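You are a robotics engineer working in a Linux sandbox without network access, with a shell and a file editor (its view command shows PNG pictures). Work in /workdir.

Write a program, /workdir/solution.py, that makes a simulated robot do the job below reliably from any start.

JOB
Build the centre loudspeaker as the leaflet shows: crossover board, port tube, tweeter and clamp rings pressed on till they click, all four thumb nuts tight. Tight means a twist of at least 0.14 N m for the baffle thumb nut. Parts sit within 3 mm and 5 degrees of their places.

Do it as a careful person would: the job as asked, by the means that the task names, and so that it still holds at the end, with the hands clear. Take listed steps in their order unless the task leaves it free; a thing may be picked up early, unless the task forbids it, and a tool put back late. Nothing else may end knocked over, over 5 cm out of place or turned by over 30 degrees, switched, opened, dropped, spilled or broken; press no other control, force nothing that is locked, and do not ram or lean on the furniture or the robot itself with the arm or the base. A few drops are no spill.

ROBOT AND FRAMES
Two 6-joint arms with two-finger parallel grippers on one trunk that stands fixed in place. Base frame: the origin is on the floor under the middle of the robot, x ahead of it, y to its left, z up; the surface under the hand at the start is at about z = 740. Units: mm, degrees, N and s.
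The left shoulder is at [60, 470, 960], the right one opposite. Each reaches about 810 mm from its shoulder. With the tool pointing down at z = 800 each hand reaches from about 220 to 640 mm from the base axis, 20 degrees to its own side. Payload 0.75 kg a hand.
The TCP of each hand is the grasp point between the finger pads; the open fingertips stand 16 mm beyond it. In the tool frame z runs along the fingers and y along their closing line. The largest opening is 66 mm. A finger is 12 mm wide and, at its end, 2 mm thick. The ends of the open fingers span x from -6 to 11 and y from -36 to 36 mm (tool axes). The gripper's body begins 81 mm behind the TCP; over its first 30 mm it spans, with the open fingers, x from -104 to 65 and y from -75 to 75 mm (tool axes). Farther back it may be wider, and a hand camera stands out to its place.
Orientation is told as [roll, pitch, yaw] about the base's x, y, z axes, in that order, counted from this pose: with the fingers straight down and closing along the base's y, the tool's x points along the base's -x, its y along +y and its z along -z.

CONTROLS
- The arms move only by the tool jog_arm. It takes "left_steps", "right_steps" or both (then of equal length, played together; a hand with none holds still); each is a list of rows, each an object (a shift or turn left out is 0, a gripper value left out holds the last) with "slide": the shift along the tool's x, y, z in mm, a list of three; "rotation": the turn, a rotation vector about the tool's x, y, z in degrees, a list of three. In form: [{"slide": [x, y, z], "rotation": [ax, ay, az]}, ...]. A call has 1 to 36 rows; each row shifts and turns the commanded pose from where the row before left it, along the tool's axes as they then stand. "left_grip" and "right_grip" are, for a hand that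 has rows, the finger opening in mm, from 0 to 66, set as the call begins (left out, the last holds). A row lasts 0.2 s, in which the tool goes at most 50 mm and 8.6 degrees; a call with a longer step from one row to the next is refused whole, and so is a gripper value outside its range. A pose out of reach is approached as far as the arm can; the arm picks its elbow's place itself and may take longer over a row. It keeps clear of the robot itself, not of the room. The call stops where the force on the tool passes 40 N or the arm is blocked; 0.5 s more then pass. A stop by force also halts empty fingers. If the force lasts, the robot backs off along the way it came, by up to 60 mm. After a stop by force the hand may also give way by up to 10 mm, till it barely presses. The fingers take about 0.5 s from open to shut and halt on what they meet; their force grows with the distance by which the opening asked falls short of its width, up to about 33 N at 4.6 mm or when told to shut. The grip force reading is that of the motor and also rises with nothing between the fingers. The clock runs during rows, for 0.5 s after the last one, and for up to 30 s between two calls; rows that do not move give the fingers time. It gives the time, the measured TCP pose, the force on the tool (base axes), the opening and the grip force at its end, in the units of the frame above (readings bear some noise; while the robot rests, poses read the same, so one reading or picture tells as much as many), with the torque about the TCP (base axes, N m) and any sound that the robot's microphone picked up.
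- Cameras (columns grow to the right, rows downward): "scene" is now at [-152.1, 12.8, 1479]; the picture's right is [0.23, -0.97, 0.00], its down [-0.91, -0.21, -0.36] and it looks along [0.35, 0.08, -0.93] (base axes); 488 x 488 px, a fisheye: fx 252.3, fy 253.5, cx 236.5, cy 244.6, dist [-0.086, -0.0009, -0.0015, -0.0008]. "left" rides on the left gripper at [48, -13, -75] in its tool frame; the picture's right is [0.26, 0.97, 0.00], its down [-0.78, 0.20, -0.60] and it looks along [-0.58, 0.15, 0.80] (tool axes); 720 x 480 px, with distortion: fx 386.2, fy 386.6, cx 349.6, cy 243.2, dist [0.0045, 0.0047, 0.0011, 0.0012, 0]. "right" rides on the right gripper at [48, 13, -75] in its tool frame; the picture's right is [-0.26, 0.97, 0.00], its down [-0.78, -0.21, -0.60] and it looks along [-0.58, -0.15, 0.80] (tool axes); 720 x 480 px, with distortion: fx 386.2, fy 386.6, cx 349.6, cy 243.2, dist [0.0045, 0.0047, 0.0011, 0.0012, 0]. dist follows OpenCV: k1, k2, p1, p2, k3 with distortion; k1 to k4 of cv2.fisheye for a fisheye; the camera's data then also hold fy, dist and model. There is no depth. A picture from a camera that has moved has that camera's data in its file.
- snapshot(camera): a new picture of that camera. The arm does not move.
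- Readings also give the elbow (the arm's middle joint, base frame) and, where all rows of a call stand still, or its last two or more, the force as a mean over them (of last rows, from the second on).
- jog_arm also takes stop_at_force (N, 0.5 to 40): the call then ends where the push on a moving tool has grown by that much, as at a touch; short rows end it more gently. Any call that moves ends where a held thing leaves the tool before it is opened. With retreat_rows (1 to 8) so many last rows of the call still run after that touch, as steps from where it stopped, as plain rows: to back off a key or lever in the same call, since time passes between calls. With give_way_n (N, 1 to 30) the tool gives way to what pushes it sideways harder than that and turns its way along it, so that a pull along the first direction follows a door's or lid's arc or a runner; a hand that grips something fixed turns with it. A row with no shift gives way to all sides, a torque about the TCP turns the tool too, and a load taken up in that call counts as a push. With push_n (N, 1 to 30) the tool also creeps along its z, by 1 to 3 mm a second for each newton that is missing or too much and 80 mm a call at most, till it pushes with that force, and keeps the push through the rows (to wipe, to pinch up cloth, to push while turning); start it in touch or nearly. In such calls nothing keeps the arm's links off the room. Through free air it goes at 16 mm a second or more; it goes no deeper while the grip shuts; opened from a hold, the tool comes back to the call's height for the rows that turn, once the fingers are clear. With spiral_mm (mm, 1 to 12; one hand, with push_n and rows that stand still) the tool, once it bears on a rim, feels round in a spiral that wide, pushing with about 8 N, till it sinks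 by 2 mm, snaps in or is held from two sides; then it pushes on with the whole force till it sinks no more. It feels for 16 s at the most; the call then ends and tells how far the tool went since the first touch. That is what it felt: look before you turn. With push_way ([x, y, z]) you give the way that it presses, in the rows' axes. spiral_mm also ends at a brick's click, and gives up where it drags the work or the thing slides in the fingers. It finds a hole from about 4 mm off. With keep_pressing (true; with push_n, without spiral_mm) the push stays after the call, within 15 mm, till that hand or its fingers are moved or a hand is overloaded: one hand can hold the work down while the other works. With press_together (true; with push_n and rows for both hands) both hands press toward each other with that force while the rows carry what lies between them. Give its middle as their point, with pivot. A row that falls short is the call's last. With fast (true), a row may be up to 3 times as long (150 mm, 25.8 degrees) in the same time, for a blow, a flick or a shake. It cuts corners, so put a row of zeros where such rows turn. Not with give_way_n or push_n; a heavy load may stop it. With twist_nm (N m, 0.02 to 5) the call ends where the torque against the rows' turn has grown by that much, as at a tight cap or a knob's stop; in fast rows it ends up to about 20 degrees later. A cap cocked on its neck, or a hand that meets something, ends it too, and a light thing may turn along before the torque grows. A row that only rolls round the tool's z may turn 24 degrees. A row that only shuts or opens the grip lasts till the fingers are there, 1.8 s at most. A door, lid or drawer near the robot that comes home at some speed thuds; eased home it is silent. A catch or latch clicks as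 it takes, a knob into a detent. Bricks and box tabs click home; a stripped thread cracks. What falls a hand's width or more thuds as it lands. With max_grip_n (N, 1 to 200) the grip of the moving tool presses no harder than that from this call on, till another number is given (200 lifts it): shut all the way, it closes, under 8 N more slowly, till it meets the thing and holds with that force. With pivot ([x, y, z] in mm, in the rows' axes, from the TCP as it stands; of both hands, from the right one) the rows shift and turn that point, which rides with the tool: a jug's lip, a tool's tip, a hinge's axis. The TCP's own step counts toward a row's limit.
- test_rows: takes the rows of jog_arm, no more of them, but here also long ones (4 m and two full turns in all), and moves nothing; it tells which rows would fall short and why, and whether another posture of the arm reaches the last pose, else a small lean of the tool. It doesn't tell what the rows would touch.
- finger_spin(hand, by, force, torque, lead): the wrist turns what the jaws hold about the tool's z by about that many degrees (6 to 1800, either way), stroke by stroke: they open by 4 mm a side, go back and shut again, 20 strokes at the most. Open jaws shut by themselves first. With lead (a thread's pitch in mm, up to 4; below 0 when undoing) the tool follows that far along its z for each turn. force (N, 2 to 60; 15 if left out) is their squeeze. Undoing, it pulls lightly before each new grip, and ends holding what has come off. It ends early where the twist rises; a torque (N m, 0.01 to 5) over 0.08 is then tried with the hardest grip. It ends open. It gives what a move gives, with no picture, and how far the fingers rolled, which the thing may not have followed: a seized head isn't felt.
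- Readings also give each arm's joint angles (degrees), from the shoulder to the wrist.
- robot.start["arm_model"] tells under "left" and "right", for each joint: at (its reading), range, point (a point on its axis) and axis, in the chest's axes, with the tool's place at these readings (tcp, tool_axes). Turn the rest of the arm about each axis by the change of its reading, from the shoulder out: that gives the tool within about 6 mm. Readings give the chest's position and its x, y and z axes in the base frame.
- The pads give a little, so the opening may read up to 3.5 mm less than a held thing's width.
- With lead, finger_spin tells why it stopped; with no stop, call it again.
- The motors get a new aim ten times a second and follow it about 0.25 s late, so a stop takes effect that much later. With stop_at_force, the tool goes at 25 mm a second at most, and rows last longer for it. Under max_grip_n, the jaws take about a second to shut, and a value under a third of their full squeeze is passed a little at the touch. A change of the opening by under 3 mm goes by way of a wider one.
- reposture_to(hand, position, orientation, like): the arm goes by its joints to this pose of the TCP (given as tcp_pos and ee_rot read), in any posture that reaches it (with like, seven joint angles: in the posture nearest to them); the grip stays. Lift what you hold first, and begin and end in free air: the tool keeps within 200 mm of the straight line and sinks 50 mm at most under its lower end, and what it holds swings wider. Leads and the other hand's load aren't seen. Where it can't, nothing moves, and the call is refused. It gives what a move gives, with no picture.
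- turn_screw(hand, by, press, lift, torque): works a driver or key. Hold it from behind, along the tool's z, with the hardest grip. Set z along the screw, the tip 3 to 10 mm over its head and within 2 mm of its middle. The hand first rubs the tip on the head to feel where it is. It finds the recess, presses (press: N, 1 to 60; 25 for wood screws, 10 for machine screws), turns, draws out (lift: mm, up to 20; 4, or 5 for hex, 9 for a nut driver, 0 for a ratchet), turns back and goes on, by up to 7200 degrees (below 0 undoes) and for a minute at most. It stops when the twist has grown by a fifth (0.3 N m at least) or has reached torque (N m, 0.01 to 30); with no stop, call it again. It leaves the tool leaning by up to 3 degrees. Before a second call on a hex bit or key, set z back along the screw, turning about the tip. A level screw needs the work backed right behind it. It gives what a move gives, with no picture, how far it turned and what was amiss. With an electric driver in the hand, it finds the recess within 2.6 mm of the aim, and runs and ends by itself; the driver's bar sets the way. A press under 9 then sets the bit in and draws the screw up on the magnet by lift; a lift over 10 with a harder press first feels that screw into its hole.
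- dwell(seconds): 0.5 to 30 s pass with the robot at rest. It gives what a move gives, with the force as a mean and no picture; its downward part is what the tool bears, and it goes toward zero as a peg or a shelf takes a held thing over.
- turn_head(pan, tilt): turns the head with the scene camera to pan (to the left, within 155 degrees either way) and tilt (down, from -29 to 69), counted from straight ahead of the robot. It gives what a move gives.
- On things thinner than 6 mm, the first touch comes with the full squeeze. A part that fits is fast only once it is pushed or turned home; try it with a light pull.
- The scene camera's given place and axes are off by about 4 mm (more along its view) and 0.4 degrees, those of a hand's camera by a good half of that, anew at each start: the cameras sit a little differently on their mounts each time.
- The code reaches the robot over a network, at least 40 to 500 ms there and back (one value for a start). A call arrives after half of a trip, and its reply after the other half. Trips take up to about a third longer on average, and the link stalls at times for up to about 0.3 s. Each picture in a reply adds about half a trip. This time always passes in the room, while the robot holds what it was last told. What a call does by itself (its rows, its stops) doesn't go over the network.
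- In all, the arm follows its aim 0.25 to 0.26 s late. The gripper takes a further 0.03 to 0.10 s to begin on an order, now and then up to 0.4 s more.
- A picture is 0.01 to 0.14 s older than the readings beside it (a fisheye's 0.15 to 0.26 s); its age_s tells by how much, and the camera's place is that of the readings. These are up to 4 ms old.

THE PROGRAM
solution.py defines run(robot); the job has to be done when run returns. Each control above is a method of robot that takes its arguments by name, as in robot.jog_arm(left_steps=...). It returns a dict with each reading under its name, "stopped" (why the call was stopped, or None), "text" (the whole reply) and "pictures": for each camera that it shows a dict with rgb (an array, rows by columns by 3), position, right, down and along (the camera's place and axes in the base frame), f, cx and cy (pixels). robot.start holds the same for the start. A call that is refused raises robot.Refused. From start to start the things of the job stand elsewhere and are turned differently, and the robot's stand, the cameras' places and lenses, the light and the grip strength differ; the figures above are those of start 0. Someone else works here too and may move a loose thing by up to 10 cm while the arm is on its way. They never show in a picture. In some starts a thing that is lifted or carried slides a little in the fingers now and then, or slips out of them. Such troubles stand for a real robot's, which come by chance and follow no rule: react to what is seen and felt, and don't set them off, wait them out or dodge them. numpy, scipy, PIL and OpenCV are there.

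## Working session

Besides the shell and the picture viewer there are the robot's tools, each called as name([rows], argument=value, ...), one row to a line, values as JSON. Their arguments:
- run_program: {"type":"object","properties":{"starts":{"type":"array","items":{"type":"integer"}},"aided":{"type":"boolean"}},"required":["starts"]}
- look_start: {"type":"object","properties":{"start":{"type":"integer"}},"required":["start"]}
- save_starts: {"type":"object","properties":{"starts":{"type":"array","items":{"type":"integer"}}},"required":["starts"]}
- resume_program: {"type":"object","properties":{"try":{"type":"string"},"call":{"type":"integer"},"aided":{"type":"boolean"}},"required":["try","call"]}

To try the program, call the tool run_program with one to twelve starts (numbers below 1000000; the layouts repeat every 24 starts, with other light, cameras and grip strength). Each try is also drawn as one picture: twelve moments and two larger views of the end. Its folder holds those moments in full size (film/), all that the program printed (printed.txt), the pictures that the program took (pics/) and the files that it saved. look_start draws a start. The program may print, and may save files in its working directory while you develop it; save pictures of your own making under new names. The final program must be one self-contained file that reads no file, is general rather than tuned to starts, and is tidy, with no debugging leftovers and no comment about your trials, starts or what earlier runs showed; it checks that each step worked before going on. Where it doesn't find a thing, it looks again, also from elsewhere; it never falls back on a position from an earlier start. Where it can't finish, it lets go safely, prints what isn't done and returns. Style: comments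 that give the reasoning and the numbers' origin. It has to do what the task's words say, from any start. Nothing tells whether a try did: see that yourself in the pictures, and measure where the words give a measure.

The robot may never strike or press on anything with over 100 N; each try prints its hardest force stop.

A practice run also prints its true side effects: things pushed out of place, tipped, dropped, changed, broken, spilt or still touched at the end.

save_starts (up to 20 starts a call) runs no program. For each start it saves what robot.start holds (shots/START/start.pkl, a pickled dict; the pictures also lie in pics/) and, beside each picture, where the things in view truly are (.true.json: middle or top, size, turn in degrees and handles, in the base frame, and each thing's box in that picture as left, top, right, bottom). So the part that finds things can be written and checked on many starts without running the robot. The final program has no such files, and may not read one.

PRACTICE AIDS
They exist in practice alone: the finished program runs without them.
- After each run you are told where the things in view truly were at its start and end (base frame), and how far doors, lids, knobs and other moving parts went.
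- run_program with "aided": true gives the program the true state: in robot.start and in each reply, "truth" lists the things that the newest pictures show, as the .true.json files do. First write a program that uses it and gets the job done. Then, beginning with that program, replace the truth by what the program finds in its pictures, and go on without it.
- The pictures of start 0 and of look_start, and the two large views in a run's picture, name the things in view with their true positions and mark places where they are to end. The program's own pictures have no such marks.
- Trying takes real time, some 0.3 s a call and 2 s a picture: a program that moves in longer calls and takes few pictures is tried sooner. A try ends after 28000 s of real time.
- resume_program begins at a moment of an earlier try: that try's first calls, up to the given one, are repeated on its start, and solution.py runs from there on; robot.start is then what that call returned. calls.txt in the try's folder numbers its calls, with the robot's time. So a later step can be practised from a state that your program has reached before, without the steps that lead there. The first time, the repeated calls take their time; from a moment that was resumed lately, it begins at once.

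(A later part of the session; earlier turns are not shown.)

run_program(starts=[8,12,13,15,17,18], aided=true)

```text
start 8: the program ran to its end; ended at 381 s after 247 calls; force stops 0; side effects: none; picture: runs/009_start8/film.png
truly, at the start (base frame, mm): speaker cabinet middle [450.0, 70.0, 788.0], turned -90.0 degrees; window brace middle [462.0, 330.0, 778.0], turned 0.0 degrees; front baffle middle [430.0, 470.0, 762.0], turned 0.0 degrees; felt pad middle [320.0, 330.0, 757.0], turned 0.0 degrees; felt pad middle [607.0, 148.0, 751.0], turned 126.0 degrees; woofer middle [342.0, 105.0, 761.0], turned -114.0 degrees; woofer middle [612.0, -223.0, 761.0], turned -48.0 degrees; crossover board middle [536.0, 370.0, 757.0], turned -95.0 degrees; tweeter middle [336.0, -262.0, 758.0], turned -176.0 degrees; port tube middle [410.0, -208.0, 773.0], turned -171.0 degrees; clamp ring middle [605.0, -136.0, 746.0], turned 86.0 degrees; clamp ring middle [396.0, -398.0, 746.0], turned -92.0 degrees; baffle thumb nut middle [472.0, -95.0, 750.0], turned -170.0 degrees; baffle thumb nut middle [528.0, -85.0, 747.0], turned 18.0 degrees; baffle thumb nut middle [520.0, -197.0, 753.0], turned -129.0 degrees; speaker driver tray middle [420.0, -240.0, 746.0], turned -90.0 degrees
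truly, at the end (base frame, mm): speaker cabinet middle [450.0, 70.0, 788.0], turned -90.0 degrees; window brace middle [462.0, 330.0, 778.0], turned 0.0 degrees; front baffle middle [430.0, 470.0, 762.0], turned 0.0 degrees; felt pad middle [320.0, 330.0, 757.0], turned 0.0 degrees; felt pad middle [607.0, 148.0, 751.0], turned 126.0 degrees; woofer middle [342.0, 105.0, 761.0], turned -114.0 degrees; woofer middle [612.0, -223.0, 761.0], turned -48.0 degrees; crossover board middle [536.0, 370.0, 757.0], turned -95.0 degrees; tweeter middle [336.0, -262.0, 758.0], turned -176.0 degrees; port tube middle [410.0, -208.0, 773.0], turned -171.0 degrees; clamp ring middle [605.0, -136.0, 746.0], turned 86.0 degrees; clamp ring middle [396.0, -398.0, 746.0], turned -92.0 degrees; speaker panel tray middle [430.0, 395.0, 749.0], turned -90.0 degrees; orange plug middle [300.0, -571.0, 746.0], turned -175.0 degrees; orange plug middle [340.0, -571.0, 746.0], turned -80.0 degrees; red plug middle [374.0, -571.0, 746.0], turned -6.0 degrees
0.25 -2.75  0.02 -0.18  0.3 ] False 8 [-0.27 -0.22  0.34 -0.17 -0.03  0.02] [-0.14 -0.39 -1.35 -0.25  0.15  0.06]
settle [ 1.68  2.85  3.15  0.47 -0.    0.01] [-1.81 -2.91 -3.57 -0.08  0.15  0.01] False 8 [ 1.18  1.86  0.97  0.46 -0.5  -0.09] [-0.58  0.68 -3.55  0.12 -0.08  0.15]
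settle [-1.02  1.81  2.54  0.11  0.    0.21] [ 1.54 -3.77 -1.27 -0.36  0.08  0.03] True 7 [-0.36  0.24  0.71  0.42 -0.27  0.11] [ 0.39 -1.95 -2.52  0.07 -0.23 -0.25]
164 felt pad 0.92 [-1.97 -3.34  0.99 -0.67  0.38 -0.1 ]
166 felt pad 0.95 [-1.16  1.79  0.64  0.21 -0.42  0.05]
168 felt pad 0.87 [ 0.72 -2.02 -0.78 -0.35  0.17 -0.37]
170 felt pad 1.0 [ 2.66  1.93 -0.13  0.07 -0.23  0.13]
172 felt pad 0.67 [-0.56 -0.36  2.28  0.18 -0.09  0.21]
174 front baffle 0.95 [ 0.96  3.09 -2.91  0.58 -0.13 -0.17]
176 front baffle 0.92 [ 1.42 -0.46  3.95  0.09 -0.35 -0.26]
178 front baffle 0.6 [-2.94 -1.01 -2.93 -0.11  0.93  0.68]
180 front baffle 1.0 [ 1.93 -2.22  6.13  0.27 -0.82 -0.71]
182 front baffle 0.86 [-1.3   1.11 -2.23 -0.32  0.04  0.21]
184 window brace 0.88 [ 0.82 -2.2   2.05 -0.02  0.22 -0.27]
186 window brace 1.0 [-0.    0.41  0.   -0.47 -0.13  0.41]
188 window brace 0.71 [-0.73 -0.46 -0.82  0.09  0.15 -0.04]
190 window brace 0.95 [ 2.73  0.67  1.77  0.11 -0.13 -0.17]
192 window brace 0.92 [-2.72  0.14 -0.74 -0.12  0.05  0.27]
194 crossover board 0.95 [ 2.32  0.22 -1.    0.04  0.04  0.05]
196 crossover board 0.73 [-4.64 -0.61 -0.76  0.29  0.11  0.09]
198 crossover board 1.0 [ 1.71 -0.9   1.8  -0.38 -0.24 -0.7 ]
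200 crossover board 0.93 [ 1.49  0.7  -1.83  0.08  0.29  0.38]
202 crossover board 0.89 [ 0.26 -0.36  1.41  0.2  -0.06 -0.12]
settle [-2.13 -0.64  1.47 -0.62  0.17 -0.15] [ 0.81 -0.06 -2.76 -0.29  0.2  -0.11] True 2 [-0.42 -0.06  0.93  0.36  0.17  0.2 ] [-0.13 -1.29  1.32 -0.03  0.09 -0.19]
settle [-0.35  0.2   1.38 -0.22 -0.03  0.1 ] [-0.72  0.49 -1.48  0.11 -0.04 -0.26] True 4 [ 0.08  0.08  0.34 -0.05 -0.2   0.05] [-2.15  1.31 -1.63  0.26  0.43  0.06]
settle [ 1.45 -2.07  1.03 -0.42  0.1  -0.06] [-1.01  1.52 -2.23  0.08  0.28  0.27] False 8 [ 1.4   0.69 -0.77 -0.63 -0.3   0.28] [-1.34  0.8  -0.44  0.18 -0.02 -0.01]
settle [-0.38 -1.11  2.8  -0.19 -0.48 -0.15] [-1.95  0.38 -3.07  0.22 -0.14 -0.1 ] False 8 [ 0.04 -0.83  0.35 -0.37 -0.23  0.1 ] [-1.29  2.81 -4.32  0.58  0.39  0.32]
settle [ 1.42 -1.3   1.79  0.14 -0.38  0.33] [-0.36  3.92 -2.36  0.3   0.03 -0.03] False 8 [ 0.03  1.99  0.35 -0.07 -0.23  0.18] [-1.11 -0.92 -0.01  0.05  0.29  0.2 ]
END calls 247 real 319 cpu 28

start 12: the program ran to its end; ended at 446 s after 226 calls; force stops 0; side effects: none; picture: runs/009_start12/film.png
truly, at the start (base frame, mm): speaker cabinet middle [450.0, 20.0, 788.0], turned -90.0 degrees; window brace middle [441.0, 286.0, 778.0], turned -2.0 degrees; front baffle middle [414.0, 427.0, 762.0], turned -2.0 degrees; felt pad middle [326.0, 134.0, 751.0], turned -57.0 degrees; felt pad middle [581.0, 132.0, 751.0], turned -54.0 degrees; woofer middle [295.0, 37.0, 761.0], turned 128.0 degrees; woofer middle [362.0, -374.0, 767.0], turned 121.0 degrees; crossover board middle [509.0, 284.0, 757.0], turned -92.0 degrees; tweeter middle [419.0, -289.0, 758.0], turned 31.0 degrees; port tube middle [343.0, -260.0, 773.0], turned -103.0 degrees; clamp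 ring middle [614.0, -91.0, 746.0], turned 172.0 degrees; clamp ring middle [507.0, -479.0, 746.0], turned -3.0 degrees; baffle thumb nut middle [552.0, 54.0, 747.0], turned -31.0 degrees; baffle thumb nut middle [595.0, -202.0, 747.0], turned -112.0 degrees; baffle thumb nut middle [575.0, -348.0, 750.0], turned 106.0 degrees; baffle thumb nut middle [279.0, -483.0, 747.0], turned 42.0 degrees
truly, at the end (base frame, mm): speaker cabinet middle [450.0, 20.0, 788.0], turned -90.0 degrees; window brace middle [441.0, 286.0, 778.0], turned -2.0 degrees; front baffle middle [414.0, 427.0, 762.0], turned -2.0 degrees; felt pad middle [326.0, 134.0, 751.0], turned -57.0 degrees; felt pad middle [581.0, 132.0, 751.0], turned -54.0 degrees; woofer middle [295.0, 37.0, 761.0], turned 128.0 degrees; woofer middle [362.0, -374.0, 767.0], turned 121.0 degrees; crossover board middle [509.0, 284.0, 757.0], turned -92.0 degrees; tweeter middle [419.0, -289.0, 758.0], turned 31.0 degrees; port tube middle [343.0, -260.0, 773.0], turned -103.0 degrees; clamp ring middle [614.0, -91.0, 746.0], turned 172.0 degrees; clamp ring middle [507.0, -479.0, 746.0], turned -3.0 degrees; baffle thumb nut middle [552.0, 54.0, 747.0], turned -31.0 degrees; baffle thumb nut middle [288.0, -548.0, 747.0], turned 42.0 degrees; speaker panel tray middle [412.0, 352.0, 749.0], turned -92.0 degrees; orange plug middle [300.0, -621.0, 746.0], turned -175.0 degrees
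0.6  -1.38 -2.08 -0.13  0.04 -0.3 ] False 8 [-1.41  0.64 -0.58  0.43 -0.18 -0.1 ] [-0.12 -1.95 -0.83 -0.4  -0.22  0.07]
settle [1.14 2.33 0.24 0.24 0.15 0.  ] [-1.68 -2.48 -1.19  0.17  0.   -0.08] True 2 [-0.07  0.5   0.13 -0.32  0.12  0.1 ] [-0.    0.42  1.06 -0.19  0.06  0.07]
settle [ 2.15  2.81  3.96  0.77 -0.15  0.33] [-0.75 -1.16 -1.16 -0.3  -0.08 -0.25] False 8 [ 0.25 -0.35 -2.07 -0.08 -0.08  0.05] [-0.32  1.36  0.73  0.09  0.28  0.  ]
144 front baffle 0.86 [-0.66  0.86  2.58 -0.13 -0.76 -0.23]
146 front baffle 0.67 [-1.93 -0.39 -4.87  0.05  0.86  0.77]
148 front baffle 0.92 [ 3.64 -1.27  5.92 -0.19 -0.81 -0.38]
150 front baffle 1.0 [-1.79  1.51 -0.36  0.1  -0.02 -0.13]
152 front baffle 0.95 [ 0.79 -1.87 -1.03  0.21 -0.14  0.36]
154 window brace 0.88 [-2.37  1.54  0.2  -0.48  0.44 -0.26]
156 window brace 0.92 [ 2.56 -0.85  0.83  0.1  -0.22 -0.29]
158 window brace 0.95 [-2.92  0.03  0.32 -0.26  0.36  0.03]
160 window brace 0.69 [ 1.46  0.35 -0.68 -0.08 -0.1   0.31]
162 window brace 1.0 [ 2.52 -2.1   0.91  0.35 -0.25 -0.12]
164 felt pad 0.89 [-3.31 -0.65  2.46 -0.53  0.58 -0.04]
166 felt pad 1.0 [ 0.66 -1.13 -1.72 -0.3  -0.22  0.34]
168 felt pad 0.74 [-1.78  3.84  1.44  0.02  0.34 -0.37]
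170 felt pad 0.96 [ 1.16 -3.35  0.6  -0.03 -0.33 -0.02]
172 felt pad 0.93 [ 0.33  0.81 -0.72  0.01  0.38 -0.12]
174 crossover board 0.9 [ 1.29  2.21  4.33  0.74 -1.1   0.41]
176 crossover board 0.93 [-2.25 -0.24 -1.13 -0.25  0.6  -0.42]
178 crossover board 0.71 [ 0.84  0.01 -0.22  0.17 -0.04  0.51]
180 crossover board 1.0 [-2.42  0.13  0.74  0.44  0.23 -0.47]
182 crossover board 0.95 [ 0.32 -2.11 -0.53 -0.42 -0.25  0.05]
settle [ 1.43 -0.05  1.83 -0.22  0.44  0.03] [ 1.04 -1.41  2.65 -0.56 -0.25 -0.01] False 8 [-1.09 -0.14  1.15 -0.32 -0.08  0.  ] [-0.92  1.96 -3.62  0.27 -0.05 -0.15]
settle [ 0.69 -1.7   3.15 -0.46 -0.25  0.09] [-0.25  1.52 -2.17  0.81  0.19 -0.3 ] False 8 [ 0.59 -0.08  3.43 -0.08 -0.02 -0.03] [ 0.44 -1.35  1.4  -0.11 -0.23 -0.01]
settle [-3.14  3.1   1.41 -0.11  0.08 -0.02] [ 1.49 -3.49 -2.69  0.11  0.1  -0.11] True 4 [ 0.09  0.51 -0.9  -0.31 -0.35 -0.1 ] [-0.9   2.47 -3.58  0.14  0.2   0.03]
settle [ 2.11 -1.31  3.34 -0.23 -0.21  0.3 ] [-2.09  2.42 -2.56  0.17  0.25  0.26] True 1 [ 0.31  0.19  1.41 -0.08 -0.27  0.15] [-0.7   1.04 -1.3   0.14 -0.1  -0.23]
settle [ 0.61 -1.31  2.18 -0.42  0.09 -0.44] [-1.08  1.45 -1.13  0.22  0.53 -0.09] False 8 [ 0.05  0.64  0.   -0.1  -0.19  0.13] [-0.29  0.78 -0.48  0.06  0.05  0.13]
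END calls 226 real 353 cpu 29

start 13: the program ran to its end; ended at 377 s after 220 calls; force stops 0; side effects: none; picture: runs/009_start13/film.png
truly, at the start (base frame, mm): speaker cabinet middle [598.0, 119.0, 788.0], turned -93.0 degrees; window brace middle [522.0, 385.0, 778.0], turned -6.0 degrees; front baffle middle [504.0, 528.0, 762.0], turned -6.0 degrees; felt pad middle [420.0, 142.0, 751.0], turned 174.0 degrees; felt pad middle [336.0, 182.0, 751.0], turned -158.0 degrees; woofer middle [455.0, 40.0, 761.0], turned 120.0 degrees; woofer middle [312.0, -223.0, 761.0], turned -160.0 degrees; crossover board middle [583.0, 412.0, 757.0], turned 160.0 degrees; tweeter middle [361.0, -4.0, 752.0], turned 0.0 degrees; port tube middle [665.0, -212.0, 767.0], turned 9.0 degrees; clamp ring middle [504.0, -191.0, 752.0], turned 57.0 degrees; clamp ring middle [662.0, -344.0, 746.0], turned 16.0 degrees; baffle thumb nut middle [455.0, -335.0, 750.0], turned 19.0 degrees; baffle thumb nut middle [403.0, -359.0, 747.0], turned -129.0 degrees; baffle thumb nut middle [643.0, -158.0, 747.0], turned 47.0 degrees; speaker driver tray middle [470.0, -190.0, 746.0], turned -90.0 degrees
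truly, at the end (base frame, mm): speaker cabinet middle [598.0, 119.0, 788.0], turned -93.0 degrees; window brace middle [522.0, 385.0, 778.0], turned -6.0 degrees; front baffle middle [504.0, 528.0, 762.0], turned -6.0 degrees; felt pad middle [420.0, 142.0, 751.0], turned 174.0 degrees; felt pad middle [336.0, 182.0, 751.0], turned -158.0 degrees; woofer middle [455.0, 40.0, 761.0], turned 120.0 degrees; woofer middle [312.0, -223.0, 761.0], turned -160.0 degrees; crossover board middle [583.0, 412.0, 757.0], turned 160.0 degrees; tweeter middle [361.0, -4.0, 752.0], turned 0.0 degrees; port tube middle [665.0, -212.0, 767.0], turned 9.0 degrees; clamp ring middle [504.0, -191.0, 752.0], turned 57.0 degrees; clamp ring middle [662.0, -344.0, 746.0], turned 16.0 degrees; baffle thumb nut middle [306.0, -1.0, 747.0], turned 76.0 degrees; baffle thumb nut middle [403.0, -359.0, 747.0], turned -129.0 degrees; orange plug middle [350.0, -521.0, 746.0], turned -175.0 degrees; orange plug middle [390.0, -521.0, 746.0], turned -80.0 degrees
24  0.69 -1.67 -0.46  0.35 -0.47] False 8 [ 0.17 -0.42 -0.23  0.03 -0.04  0.13] [ 0.27 -1.41 -0.52 -0.14 -0.2   0.02]
settle [ 2.31  1.    1.11  0.35  0.22 -0.11] [-2.92  0.53 -2.18  0.18  0.06  0.46] False 8 [-0.92 -0.07  1.83  0.3  -0.01 -0.05] [ 1.17  1.95  1.34  0.25 -0.23  0.04]
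settle [ 2.49  1.97  1.75  0.12 -0.35  0.06] [-2.42 -2.3  -0.25  0.09 -0.22  0.03] False 8 [ 0.27 -0.5   0.74 -0.13 -0.19  0.02] [ 0.66 -0.19  0.24 -0.16 -0.06  0.01]
142 felt pad 0.95 [ 0.66 -4.    2.93 -0.89  0.21  0.06]
144 felt pad 0.87 [-3.49 -0.63 -0.71 -0.02 -0.09  0.04]
146 felt pad 0.93 [-0.21  2.85  0.88 -0.24 -0.2   0.09]
148 felt pad 1.0 [ 1.9  -3.17 -0.86  0.32 -0.21 -0.36]
150 felt pad 0.68 [0.41 1.94 1.29 0.17 0.04 0.15]
152 front baffle 0.56 [ 2.15  1.95  1.93  0.93  0.04 -0.08]
154 front baffle 1.0 [ 3.35  0.76  1.32  0.21 -0.72 -0.27]
156 front baffle 0.95 [-4.27  0.13  0.29  0.15  0.4   0.12]
158 front baffle 0.92 [ 0.9   0.45  1.64  0.38 -0.51 -0.2 ]
160 front baffle 0.87 [ 1.32  1.98 -0.65  0.14  0.42 -0.12]
162 window brace 0.95 [-1.22 -3.91  5.08 -0.55  0.05  0.08]
164 window brace 0.69 [-0.15  0.84 -3.66 -0.36 -0.03  0.61]
166 window brace 1.0 [-0.16 -0.91 -0.35 -0.15  0.12 -0.1 ]
168 window brace 0.93 [-0.08  0.14 -0.57  0.24  0.11 -0.16]
170 window brace 0.88 [ 1.22  1.8   1.03 -0.05 -0.27  0.26]
172 crossover board 0.99 [-0.09 -0.78  1.24  0.14 -0.3  -0.04]
174 crossover board 0.95 [-0.95 -2.33 -0.2  -0.48  0.24 -0.29]
176 crossover board 0.82 [-0.02  1.22 -0.03  0.34  0.29 -0.06]
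178 crossover board 0.93 [ 1.21 -0.65  0.12 -0.35 -0.21  0.15]
180 crossover board 0.92 [-0.28 -0.53 -0.73  0.24 -0.14 -0.38]
settle [-0.06 -2.43  4.34 -0.78  0.78  0.37] [ 0.48  1.06 -1.2   0.05  0.16  0.2 ] True 1 [ 0.4  -0.24  1.3  -0.06  0.07  0.1 ] [-0.19  0.15 -0.09  0.04  0.05  0.01]
settle [ 0.93  0.39  1.49  0.04 -0.57 -0.01] [-1.22 -0.95  2.55  0.08  0.01 -0.17] False 8 [-0.53  0.05  2.14  0.    0.06 -0.17] [ 0.99 -0.65  1.06  0.03 -0.08 -0.16]
settle [-0.07 -0.38 -2.93  0.45 -0.03  0.29] [ 0.28  1.33 -1.34  0.22  0.13 -0.27] False 8 [-0.52 -0.18  0.24 -0.23 -0.17 -0.07] [-0.31  1.03 -0.25 -0.11 -0.01 -0.06]
settle [ 0.7  -0.88  2.16 -0.42 -0.22 -0.48] [-0.66  0.12 -1.2   0.21  0.09  0.16] True 5 [-0.47 -0.08  0.1  -0.17 -0.05  0.06] [-1.26  1.52 -0.99  0.22  0.09 -0.03]
settle [ 2.46 -0.22  2.29 -0.33 -0.27  0.13] [-0.59  1.17 -0.48  0.23  0.17 -0.04] True 3 [-0.09 -0.23  1.22 -0.14 -0.16 -0.04] [-0.88  1.47 -1.77  0.24  0.17 -0.03]
END calls 220 real 312 cpu 25

start 15: the program ran to its end; ended at 394 s after 225 calls; force stops 0; side effects: none; picture: runs/009_start15/film.png
truly, at the start (base frame, mm): speaker cabinet middle [450.0, 70.0, 788.0], turned -90.0 degrees; window brace middle [449.0, 326.0, 778.0], turned 3.0 degrees; front baffle middle [410.0, 464.0, 762.0], turned 3.0 degrees; felt pad middle [308.0, 319.0, 757.0], turned 3.0 degrees; felt pad middle [382.0, 323.0, 757.0], turned 3.0 degrees; woofer middle [404.0, -147.0, 767.0], turned -138.0 degrees; woofer middle [460.0, -260.0, 767.0], turned 20.0 degrees; crossover board middle [335.0, 162.0, 751.0], turned 70.0 degrees; tweeter middle [330.0, -243.0, 758.0], turned 172.0 degrees; port tube middle [307.0, -427.0, 767.0], turned 77.0 degrees; clamp ring middle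 [387.0, -448.0, 746.0], turned 78.0 degrees; clamp ring middle [314.0, 8.0, 746.0], turned 129.0 degrees; baffle thumb nut middle [557.0, -39.0, 747.0], turned 134.0 degrees; baffle thumb nut middle [315.0, 94.0, 747.0], turned -15.0 degrees; speaker driver tray middle [420.0, -240.0, 746.0], turned -90.0 degrees; speaker leaflet middle [742.0, 77.0, 873.0], turned -87.0 degrees
truly, at the end (base frame, mm): speaker cabinet middle [450.0, 70.0, 788.0], turned -90.0 degrees; window brace middle [449.0, 326.0, 778.0], turned 3.0 degrees; front baffle middle [410.0, 464.0, 762.0], turned 3.0 degrees; felt pad middle [308.0, 319.0, 757.0], turned 3.0 degrees; felt pad middle [382.0, 323.0, 757.0], turned 3.0 degrees; woofer middle [404.0, -147.0, 767.0], turned -138.0 degrees; woofer middle [460.0, -260.0, 767.0], turned 20.0 degrees; crossover board middle [335.0, 162.0, 751.0], turned 70.0 degrees; tweeter middle [330.0, -243.0, 758.0], turned 172.0 degrees; port tube middle [259.0, -452.0, 767.0], turned 80.0 degrees; clamp ring middle [387.0, -448.0, 746.0], turned 78.0 degrees; clamp ring middle [314.0, 8.0, 746.0], turned 129.0 degrees; baffle thumb nut middle [315.0, 94.0, 747.0], turned -15.0 degrees; baffle thumb nut middle [272.0, -258.0, 747.0], turned -47.0 degrees; speaker panel tray middle [414.0, 390.0, 749.0], turned -87.0 degrees; orange plug middle [300.0, -571.0, 746.0], turned -175.0 degrees
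-3.39 -1.23 -0.26  0.25 -0.31] False 8 [-0.02 -1.07 -0.73  0.2  -0.19  0.19] [ 0.57 -0.8  -3.1  -0.07 -0.06  0.18]
settle [ 0.36 -0.46  0.99  0.1  -0.14 -0.45] [-0.58 -0.95 -0.63 -0.36  0.3   0.12] False 8 [-0.58  0.96 -0.35  0.19 -0.03  0.03] [-0.89 -1.68 -2.01 -0.48  0.39  0.01]
settle [ 2.44 -1.41 -1.33 -0.03 -0.2  -0.32] [-1.08 -0.21  0.14  0.23 -0.04 -0.14] False 8 [-0.38 -0.2   0.24  0.39 -0.31  0.16] [ 0.11 -0.33 -2.53  0.15  0.02 -0.05]
141 felt pad 0.93 [-1.5  -3.26  0.95 -0.7  -0.18  0.07]
143 felt pad 1.0 [-1.4   1.33  1.86 -0.16 -0.05  0.21]
145 felt pad 0.88 [ 0.78 -0.43 -3.3   0.29  0.21 -0.02]
147 felt pad 0.95 [ 1.03  1.13  2.23 -0.18 -0.27 -0.16]
149 felt pad 0.68 [-1.76 -0.79 -0.41  0.01 -0.1  -0.16]
151 front baffle 0.95 [ 1.06  0.58 -1.21  0.21  0.04  0.22]
153 front baffle 1.0 [-1.13  0.92  3.69  0.3  -0.27 -0.3 ]
155 front baffle 0.92 [ 1.22 -0.32 -2.75  0.37  0.2   0.17]
157 front baffle 0.67 [-4.34 -0.93 -4.4  -0.01  1.27 -0.11]
159 front baffle 0.85 [ 4.05 -0.02  6.96 -0.5  -1.07 -0.3 ]
161 window brace 0.87 [-3.82 -0.76 -0.8   0.1   0.36  0.56]
163 window brace 1.0 [ 2.18 -1.55  1.07 -0.53 -0.14  0.05]
165 window brace 0.69 [ 0.59  2.61 -3.1   0.18 -0.05  0.21]
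167 window brace 0.92 [-1.41 -0.53  2.35  0.28 -0.18 -0.4 ]
169 window brace 0.95 [-0.25 -3.71 -0.41 -0.18  0.42  0.06]
171 crossover board 0.95 [-2.21  2.69  2.22 -0.5   0.34 -0.  ]
173 crossover board 0.9 [-0.53 -1.69 -0.2  -0.17 -0.2  -0.19]
175 crossover board 0.76 [ 0.91 -1.83 -2.16  0.13  0.22 -0.47]
177 crossover board 1.0 [ 0.72  0.59  2.42 -0.28 -0.02  0.01]
179 crossover board 0.93 [-0.49  1.37 -1.92  0.23 -0.13  0.25]
settle [ 1.71 -2.04  3.02 -0.21  0.11  0.46] [-0.9   2.45 -1.35  0.2  -0.04 -0.05] True 5 [-0.21 -0.38  0.53 -0.1   0.03  0.24] [ 1.55 -0.32 -0.96  0.01 -0.16  0.14]
settle [ 0.23 -0.07  2.21 -0.23 -0.24 -0.09] [-0.79  0.81 -1.53  0.23  0.13 -0.12] True 7 [-0.29  0.09  0.82 -0.13 -0.27 -0.11] [ 0.07 -0.36  0.23 -0.1  -0.18  0.08]
settle [ 1.27 -2.54  3.18 -0.51  0.37  0.02] [-2.31  1.08 -2.37  0.3   0.28  0.01] True 7 [-0.1   0.15 -0.52 -0.31 -0.32  0.01] [-0.57  0.58  2.   -0.25  0.04 -0.  ]
settle [ 0.84 -1.32  2.01 -0.44 -0.08  0.2 ] [-0.29  1.15  1.17  0.06  0.1  -0.12] False 8 [ 0.43  0.36 -1.65 -0.04 -0.1   0.09] [ 0.39 -1.4   0.34 -0.05 -0.2   0.18]
settle [ 2.47 -2.5  -0.39 -0.06 -0.32 -0.29] [-1.47  1.37 -0.25  0.3   0.04  0.3 ] True 4 [ 0.03  0.12  0.51 -0.51 -0.28 -0.11] [-0.62  1.29  0.24 -0.04 -0.1  -0.01]
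END calls 225 real 326 cpu 28

start 17: the program ran to its end; ended at 314 s after 194 calls; force stops 0; side effects: none; picture: runs/009_start17/film.png
truly, at the start (base frame, mm): speaker cabinet middle [387.0, 133.0, 788.0], turned 50.0 degrees; window brace middle [512.0, 380.0, 778.0], turned 0.0 degrees; front baffle middle [480.0, 520.0, 762.0], turned 0.0 degrees; felt pad middle [606.0, 242.0, 751.0], turned 51.0 degrees; felt pad middle [435.0, 397.0, 757.0], turned -110.0 degrees; woofer middle [691.0, -240.0, 761.0], turned -28.0 degrees; woofer middle [496.0, -372.0, 761.0], turned -124.0 degrees; crossover board middle [580.0, 380.0, 757.0], turned -90.0 degrees; tweeter middle [386.0, -354.0, 752.0], turned 75.0 degrees; port tube middle [288.0, -160.0, 767.0], turned 34.0 degrees; clamp ring middle [620.0, 135.0, 746.0], turned -40.0 degrees; clamp ring middle [492.0, -96.0, 752.0], turned 129.0 degrees; baffle thumb nut middle [559.0, -291.0, 753.0], turned -23.0 degrees; baffle thumb nut middle [568.0, -152.0, 753.0], turned -128.0 degrees; baffle thumb nut middle [600.0, 23.0, 747.0], turned -113.0 degrees; baffle thumb nut middle [379.0, -203.0, 753.0], turned 12.0 degrees
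truly, at the end (base frame, mm): speaker cabinet middle [387.0, 133.0, 788.0], turned 50.0 degrees; window brace middle [512.0, 380.0, 778.0], turned 0.0 degrees; front baffle middle [480.0, 520.0, 762.0], turned 0.0 degrees; felt pad middle [606.0, 242.0, 751.0], turned 51.0 degrees; felt pad middle [435.0, 397.0, 757.0], turned -110.0 degrees; woofer middle [691.0, -240.0, 761.0], turned -28.0 degrees; woofer middle [496.0, -372.0, 761.0], turned -124.0 degrees; crossover board middle [580.0, 380.0, 757.0], turned -90.0 degrees; tweeter middle [386.0, -354.0, 752.0], turned 75.0 degrees; port tube middle [288.0, -160.0, 767.0], turned 34.0 degrees; clamp ring middle [620.0, 135.0, 746.0], turned -40.0 degrees; clamp ring middle [492.0, -96.0, 752.0], turned 129.0 degrees; baffle thumb nut middle [600.0, 23.0, 747.0], turned -113.0 degrees; orange plug middle [350.0, -521.0, 746.0], turned -175.0 degrees; orange plug middle [390.0, -521.0, 746.0], turned -80.0 degrees; red plug middle [424.0, -521.0, 746.0], turned -6.0 degrees
61 -1.13 -2.35 -0.41 -0.04 -0.19] True 1 [ 0.13  0.18  1.45 -0.28 -0.23 -0.23] [-1.32  0.98 -0.48  0.13  0.24  0.22]
settle [ 0.3   0.65  1.52  0.07 -0.07  0.01] [-0.92 -1.04 -2.13 -0.09  0.1   0.13] False 8 [-0.91 -0.76  0.83  0.11  0.12  0.01] [ 0.58  0.04 -1.03  0.14 -0.19 -0.07]
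settle [-0.24 -0.85  1.76 -0.24  0.05 -0.07] [ 1.04  1.35 -2.29  0.11 -0.   -0.13] True 1 [ 0.03 -0.01  1.03 -0.06  0.13  0.13] [-0.05 -1.9   1.   -0.29  0.    0.03]
121 felt pad 0.93 [ 0.71 -2.53  4.16 -0.68 -0.48 -0.09]
123 felt pad 1.0 [ 0.88 -0.07  0.07  0.01  0.2   0.18]
125 felt pad 0.9 [-1.94 -0.98 -1.61 -0.25 -0.1   0.15]
127 felt pad 0.96 [ 2.01  0.9   1.27  0.08 -0.25 -0.27]
129 felt pad 0.68 [-1.23  0.28 -0.78  0.31  0.44 -0.19]
131 front baffle 0.87 [-0.51 -1.79 -0.52 -0.1   0.06  0.14]
133 front baffle 1.0 [ 0.56  0.52  2.08  0.03 -0.37 -0.04]
135 front baffle 0.92 [ 0.29 -0.6  -1.34 -0.02  0.14 -0.07]
137 front baffle 0.67 [-0.91  0.89 -1.67  0.52  0.13 -0.12]
139 front baffle 0.95 [ 1.78 -1.08  4.39 -0.07 -0.51 -0.21]
141 window brace 0.95 [-0.12 -1.59  0.01 -0.74  0.14  0.43]
143 window brace 1.0 [-1.03  1.85 -1.04  0.07 -0.1  -0.2 ]
145 window brace 0.7 [ 0.91 -0.9  -0.34 -0.01  0.09 -0.13]
147 window brace 0.88 [ 0.85  0.3   2.18 -0.29 -0.24  0.23]
149 window brace 0.92 [-0.98  0.73 -1.4   0.37  0.39  0.16]
151 crossover board 0.99 [-0.66 -1.03  0.37 -0.34 -0.13 -0.32]
153 crossover board 0.95 [ 0.99  0.35  0.34  0.41  0.15 -0.23]
155 crossover board 0.9 [-0.83 -0.81 -1.36 -0.27 -0.09  0.51]
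157 crossover board 0.71 [ 0.15 -0.27  0.06 -0.3   0.18 -0.11]
159 crossover board 0.93 [-0.3   2.2   0.34  0.42 -0.17  0.31]
settle [-1.74 -0.34  2.58 -1.09  0.75 -0.06] [ 0.95  0.93 -1.09  0.13 -0.15  0.05] True 4 [ 0.24  0.46 -0.1  -0.13  0.1   0.35] [-0.9   1.5  -1.96  0.14 -0.16 -0.12]
settle [ 0.1  -1.84  1.66  0.16  0.09 -0.2 ] [-1.28  0.91 -1.58  0.06 -0.   -0.11] True 4 [-0.09  0.3  -0.67 -0.5  -0.17  0.08] [-0.83  1.58 -1.68  0.13  0.18 -0.27]
settle [ 2.47 -1.15  0.52 -0.2  -0.18 -0.14] [-1.01  1.15 -0.66  0.17  0.14  0.27] False 8 [ 0.18  0.5  -0.4  -0.24 -0.33  0.07] [-0.28  1.25 -1.39 -0.06 -0.24  0.1 ]
settle [-0.41 -1.58  2.54 -0.39  0.17 -0.22] [ 0.04  0.09 -0.41  0.01  0.26  0.19] True 0 [ 0.04  0.09 -0.41  0.01  0.26  0.19] [ 0.3   0.32  0.75  0.13 -0.04  0.13]
settle [ 0.31 -0.66  0.73 -0.01 -0.27  0.14] [ 0.43  1.72 -0.84  0.08  0.02 -0.34] True 4 [ 0.01 -0.33  0.84 -0.24 -0.61 -0.15] [-0.66  0.18  0.6  -0.14  0.   -0.19]
END calls 194 real 280 cpu 28

start 18: the program ran to its end; ended at 330 s after 207 calls; force stops 0; side effects: none; picture: runs/009_start18/film.png
truly, at the start (base frame, mm): speaker cabinet middle [546.0, -36.0, 788.0], turned -9.0 degrees; window brace middle [562.0, 280.0, 778.0], turned 0.0 degrees; front baffle middle [530.0, 420.0, 762.0], turned 0.0 degrees; felt pad middle [420.0, 280.0, 757.0], turned 0.0 degrees; felt pad middle [419.0, 130.0, 751.0], turned -43.0 degrees; woofer middle [605.0, -212.0, 767.0], turned -90.0 degrees; woofer middle [362.0, -376.0, 761.0], turned -49.0 degrees; crossover board middle [646.0, 117.0, 751.0], turned -9.0 degrees; tweeter middle [678.0, -330.0, 752.0], turned -28.0 degrees; port tube middle [691.0, -474.0, 767.0], turned 118.0 degrees; clamp ring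 middle [515.0, -212.0, 752.0], turned -90.0 degrees; clamp ring middle [515.0, -300.0, 752.0], turned -90.0 degrees; baffle thumb nut middle [469.0, -474.0, 747.0], turned -119.0 degrees; baffle thumb nut middle [445.0, -220.0, 753.0], turned 175.0 degrees; baffle thumb nut middle [617.0, -401.0, 753.0], turned -180.0 degrees; speaker driver tray middle [520.0, -290.0, 746.0], turned -90.0 degrees
truly, at the end (base frame, mm): speaker cabinet middle [546.0, -36.0, 788.0], turned -9.0 degrees; window brace middle [562.0, 280.0, 778.0], turned 0.0 degrees; front baffle middle [530.0, 420.0, 762.0], turned 0.0 degrees; felt pad middle [420.0, 280.0, 757.0], turned 0.0 degrees; felt pad middle [419.0, 130.0, 751.0], turned -43.0 degrees; woofer middle [605.0, -212.0, 767.0], turned -90.0 degrees; woofer middle [362.0, -376.0, 761.0], turned -49.0 degrees; crossover board middle [646.0, 117.0, 751.0], turned -9.0 degrees; tweeter middle [678.0, -330.0, 752.0], turned -28.0 degrees; port tube middle [691.0, -474.0, 767.0], turned 118.0 degrees; clamp ring middle [515.0, -212.0, 752.0], turned -90.0 degrees; clamp ring middle [515.0, -300.0, 752.0], turned -90.0 degrees; baffle thumb nut middle [469.0, -474.0, 747.0], turned -119.0 degrees; baffle thumb nut middle [445.0, -220.0, 753.0], turned 175.0 degrees; baffle thumb nut middle [617.0, -401.0, 753.0], turned -180.0 degrees; speaker panel tray middle [530.0, 345.0, 749.0], turned -90.0 degrees
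34 -0.44 -0.14  0.01 -0.25] True 0 [-0.36  0.34 -0.44 -0.14  0.01 -0.25] [-0.52  0.57  0.69 -0.06 -0.05 -0.18]
settle [-1.77 -0.09  1.56  0.38 -0.   -0.09] [ 0.69  0.37 -1.3  -0.22 -0.17  0.19] True 5 [ 0.4   0.15 -0.22 -0.15  0.14 -0.12] [-0.66 -1.5  -2.42 -0.37  0.32 -0.04]
settle [ 0.12 -0.67 -0.7   0.15 -0.04  0.  ] [ 0.28 -0.7  -0.53 -0.1   0.13 -0.01] True 1 [ 0.37 -0.08  0.09 -0.16 -0.08 -0.01] [-0.37 -0.06  1.02 -0.17 -0.1  -0.05]
116 felt pad 0.93 [ 2.85 -4.86  2.25 -1.38 -0.21  0.17]
118 felt pad 0.95 [ 0.67  2.21  2.7   0.43 -0.22  0.37]
120 felt pad 1.0 [-0.27 -1.91 -0.48 -0.2   0.1   0.18]
122 felt pad 0.88 [ 0.54  1.35  1.92 -0.19 -0.19 -0.03]
124 felt pad 0.69 [ 0.12  1.41 -1.98  0.17  0.19  0.26]
126 front baffle 0.95 [ 1.6  -2.88  1.77  0.08 -0.19 -0.38]
128 front baffle 0.92 [-1.19  2.    1.54  0.2  -0.25 -0.12]
130 front baffle 0.87 [-0.24  0.74 -1.01  0.06  0.14 -0.06]
132 front baffle 1.0 [-1.08  0.01 -2.15 -0.12  0.08 -0.05]
134 front baffle 0.67 [ 2.08 -0.43  1.66  0.2   0.23  0.37]
136 window brace 0.85 [ 0.33 -2.23  0.44 -0.57 -0.21 -0.05]
138 window brace 0.67 [-0.04  0.5   2.54  0.06  0.07 -0.01]
140 window brace 0.91 [ 0.55 -2.56 -1.54 -0.31  0.14  0.35]
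142 window brace 0.94 [-1.75  1.72 -1.13 -0.03 -0.03 -0.32]
144 window brace 0.99 [-0.91 -0.29  2.67 -0.1  -0.08  0.35]
146 crossover board 0.98 [-1.12 -0.91 -0.75 -0.12 -0.24 -0.29]
148 crossover board 0.74 [ 3.46  1.75  0.29 -0.04 -0.01  0.1 ]
150 crossover board 0.56 [-0.38  2.75  1.88 -0.17  0.01  0.23]
152 crossover board 0.68 [-0.8  -0.78 -5.04  0.37  0.19 -0.14]
154 crossover board 0.85 [-0.    0.64  1.35 -0.18  0.14  0.16]
settle [-2.44 -2.39  1.16 -0.44  0.72  0.39] [ 3.13  0.94 -1.53  0.25  0.04  0.01] False 8 [ 0.74 -0.56  1.31 -0.4  -0.37 -0.38] [ 0.72 -0.16  1.69 -0.24 -0.13 -0.11]
settle [ 0.43 -1.92  3.14 -0.23 -0.51  0.07] [-0.58  0.97 -3.39  0.25  0.39 -0.08] False 8 [ 0.44 -0.32  1.53 -0.37 -0.25  0.01] [ 0.13 -0.51  1.71 -0.13 -0.11 -0.01]
settle [ 0.02 -0.52  3.53 -0.15 -0.17 -0.18] [-0.48  2.5  -2.39  0.16  0.11  0.07] False 8 [-0.26  0.51  3.91 -0.16 -0.16 -0.24] [-0.88  0.91 -3.9   0.2   0.02 -0.25]
settle [ 0.25 -0.45  5.23 -0.39  0.07  0.47] [ 0.12  0.49 -0.01  0.3   0.27 -0.19] False 8 [-1.17  0.08 -0.29 -0.1   0.38  0.22] [ 0.33 -0.   -0.72  0.09  0.08  0.09]
settle [ 0.29  0.04  2.12  0.16 -0.35  0.05] [-0.63  1.64 -2.91  0.38 -0.12  0.09] True 6 [ 0.4   0.22  0.62 -0.15  0.17  0.18] [-0.43  0.73 -2.42  0.48  0.28  0.06]
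END calls 207 real 279 cpu 27
```

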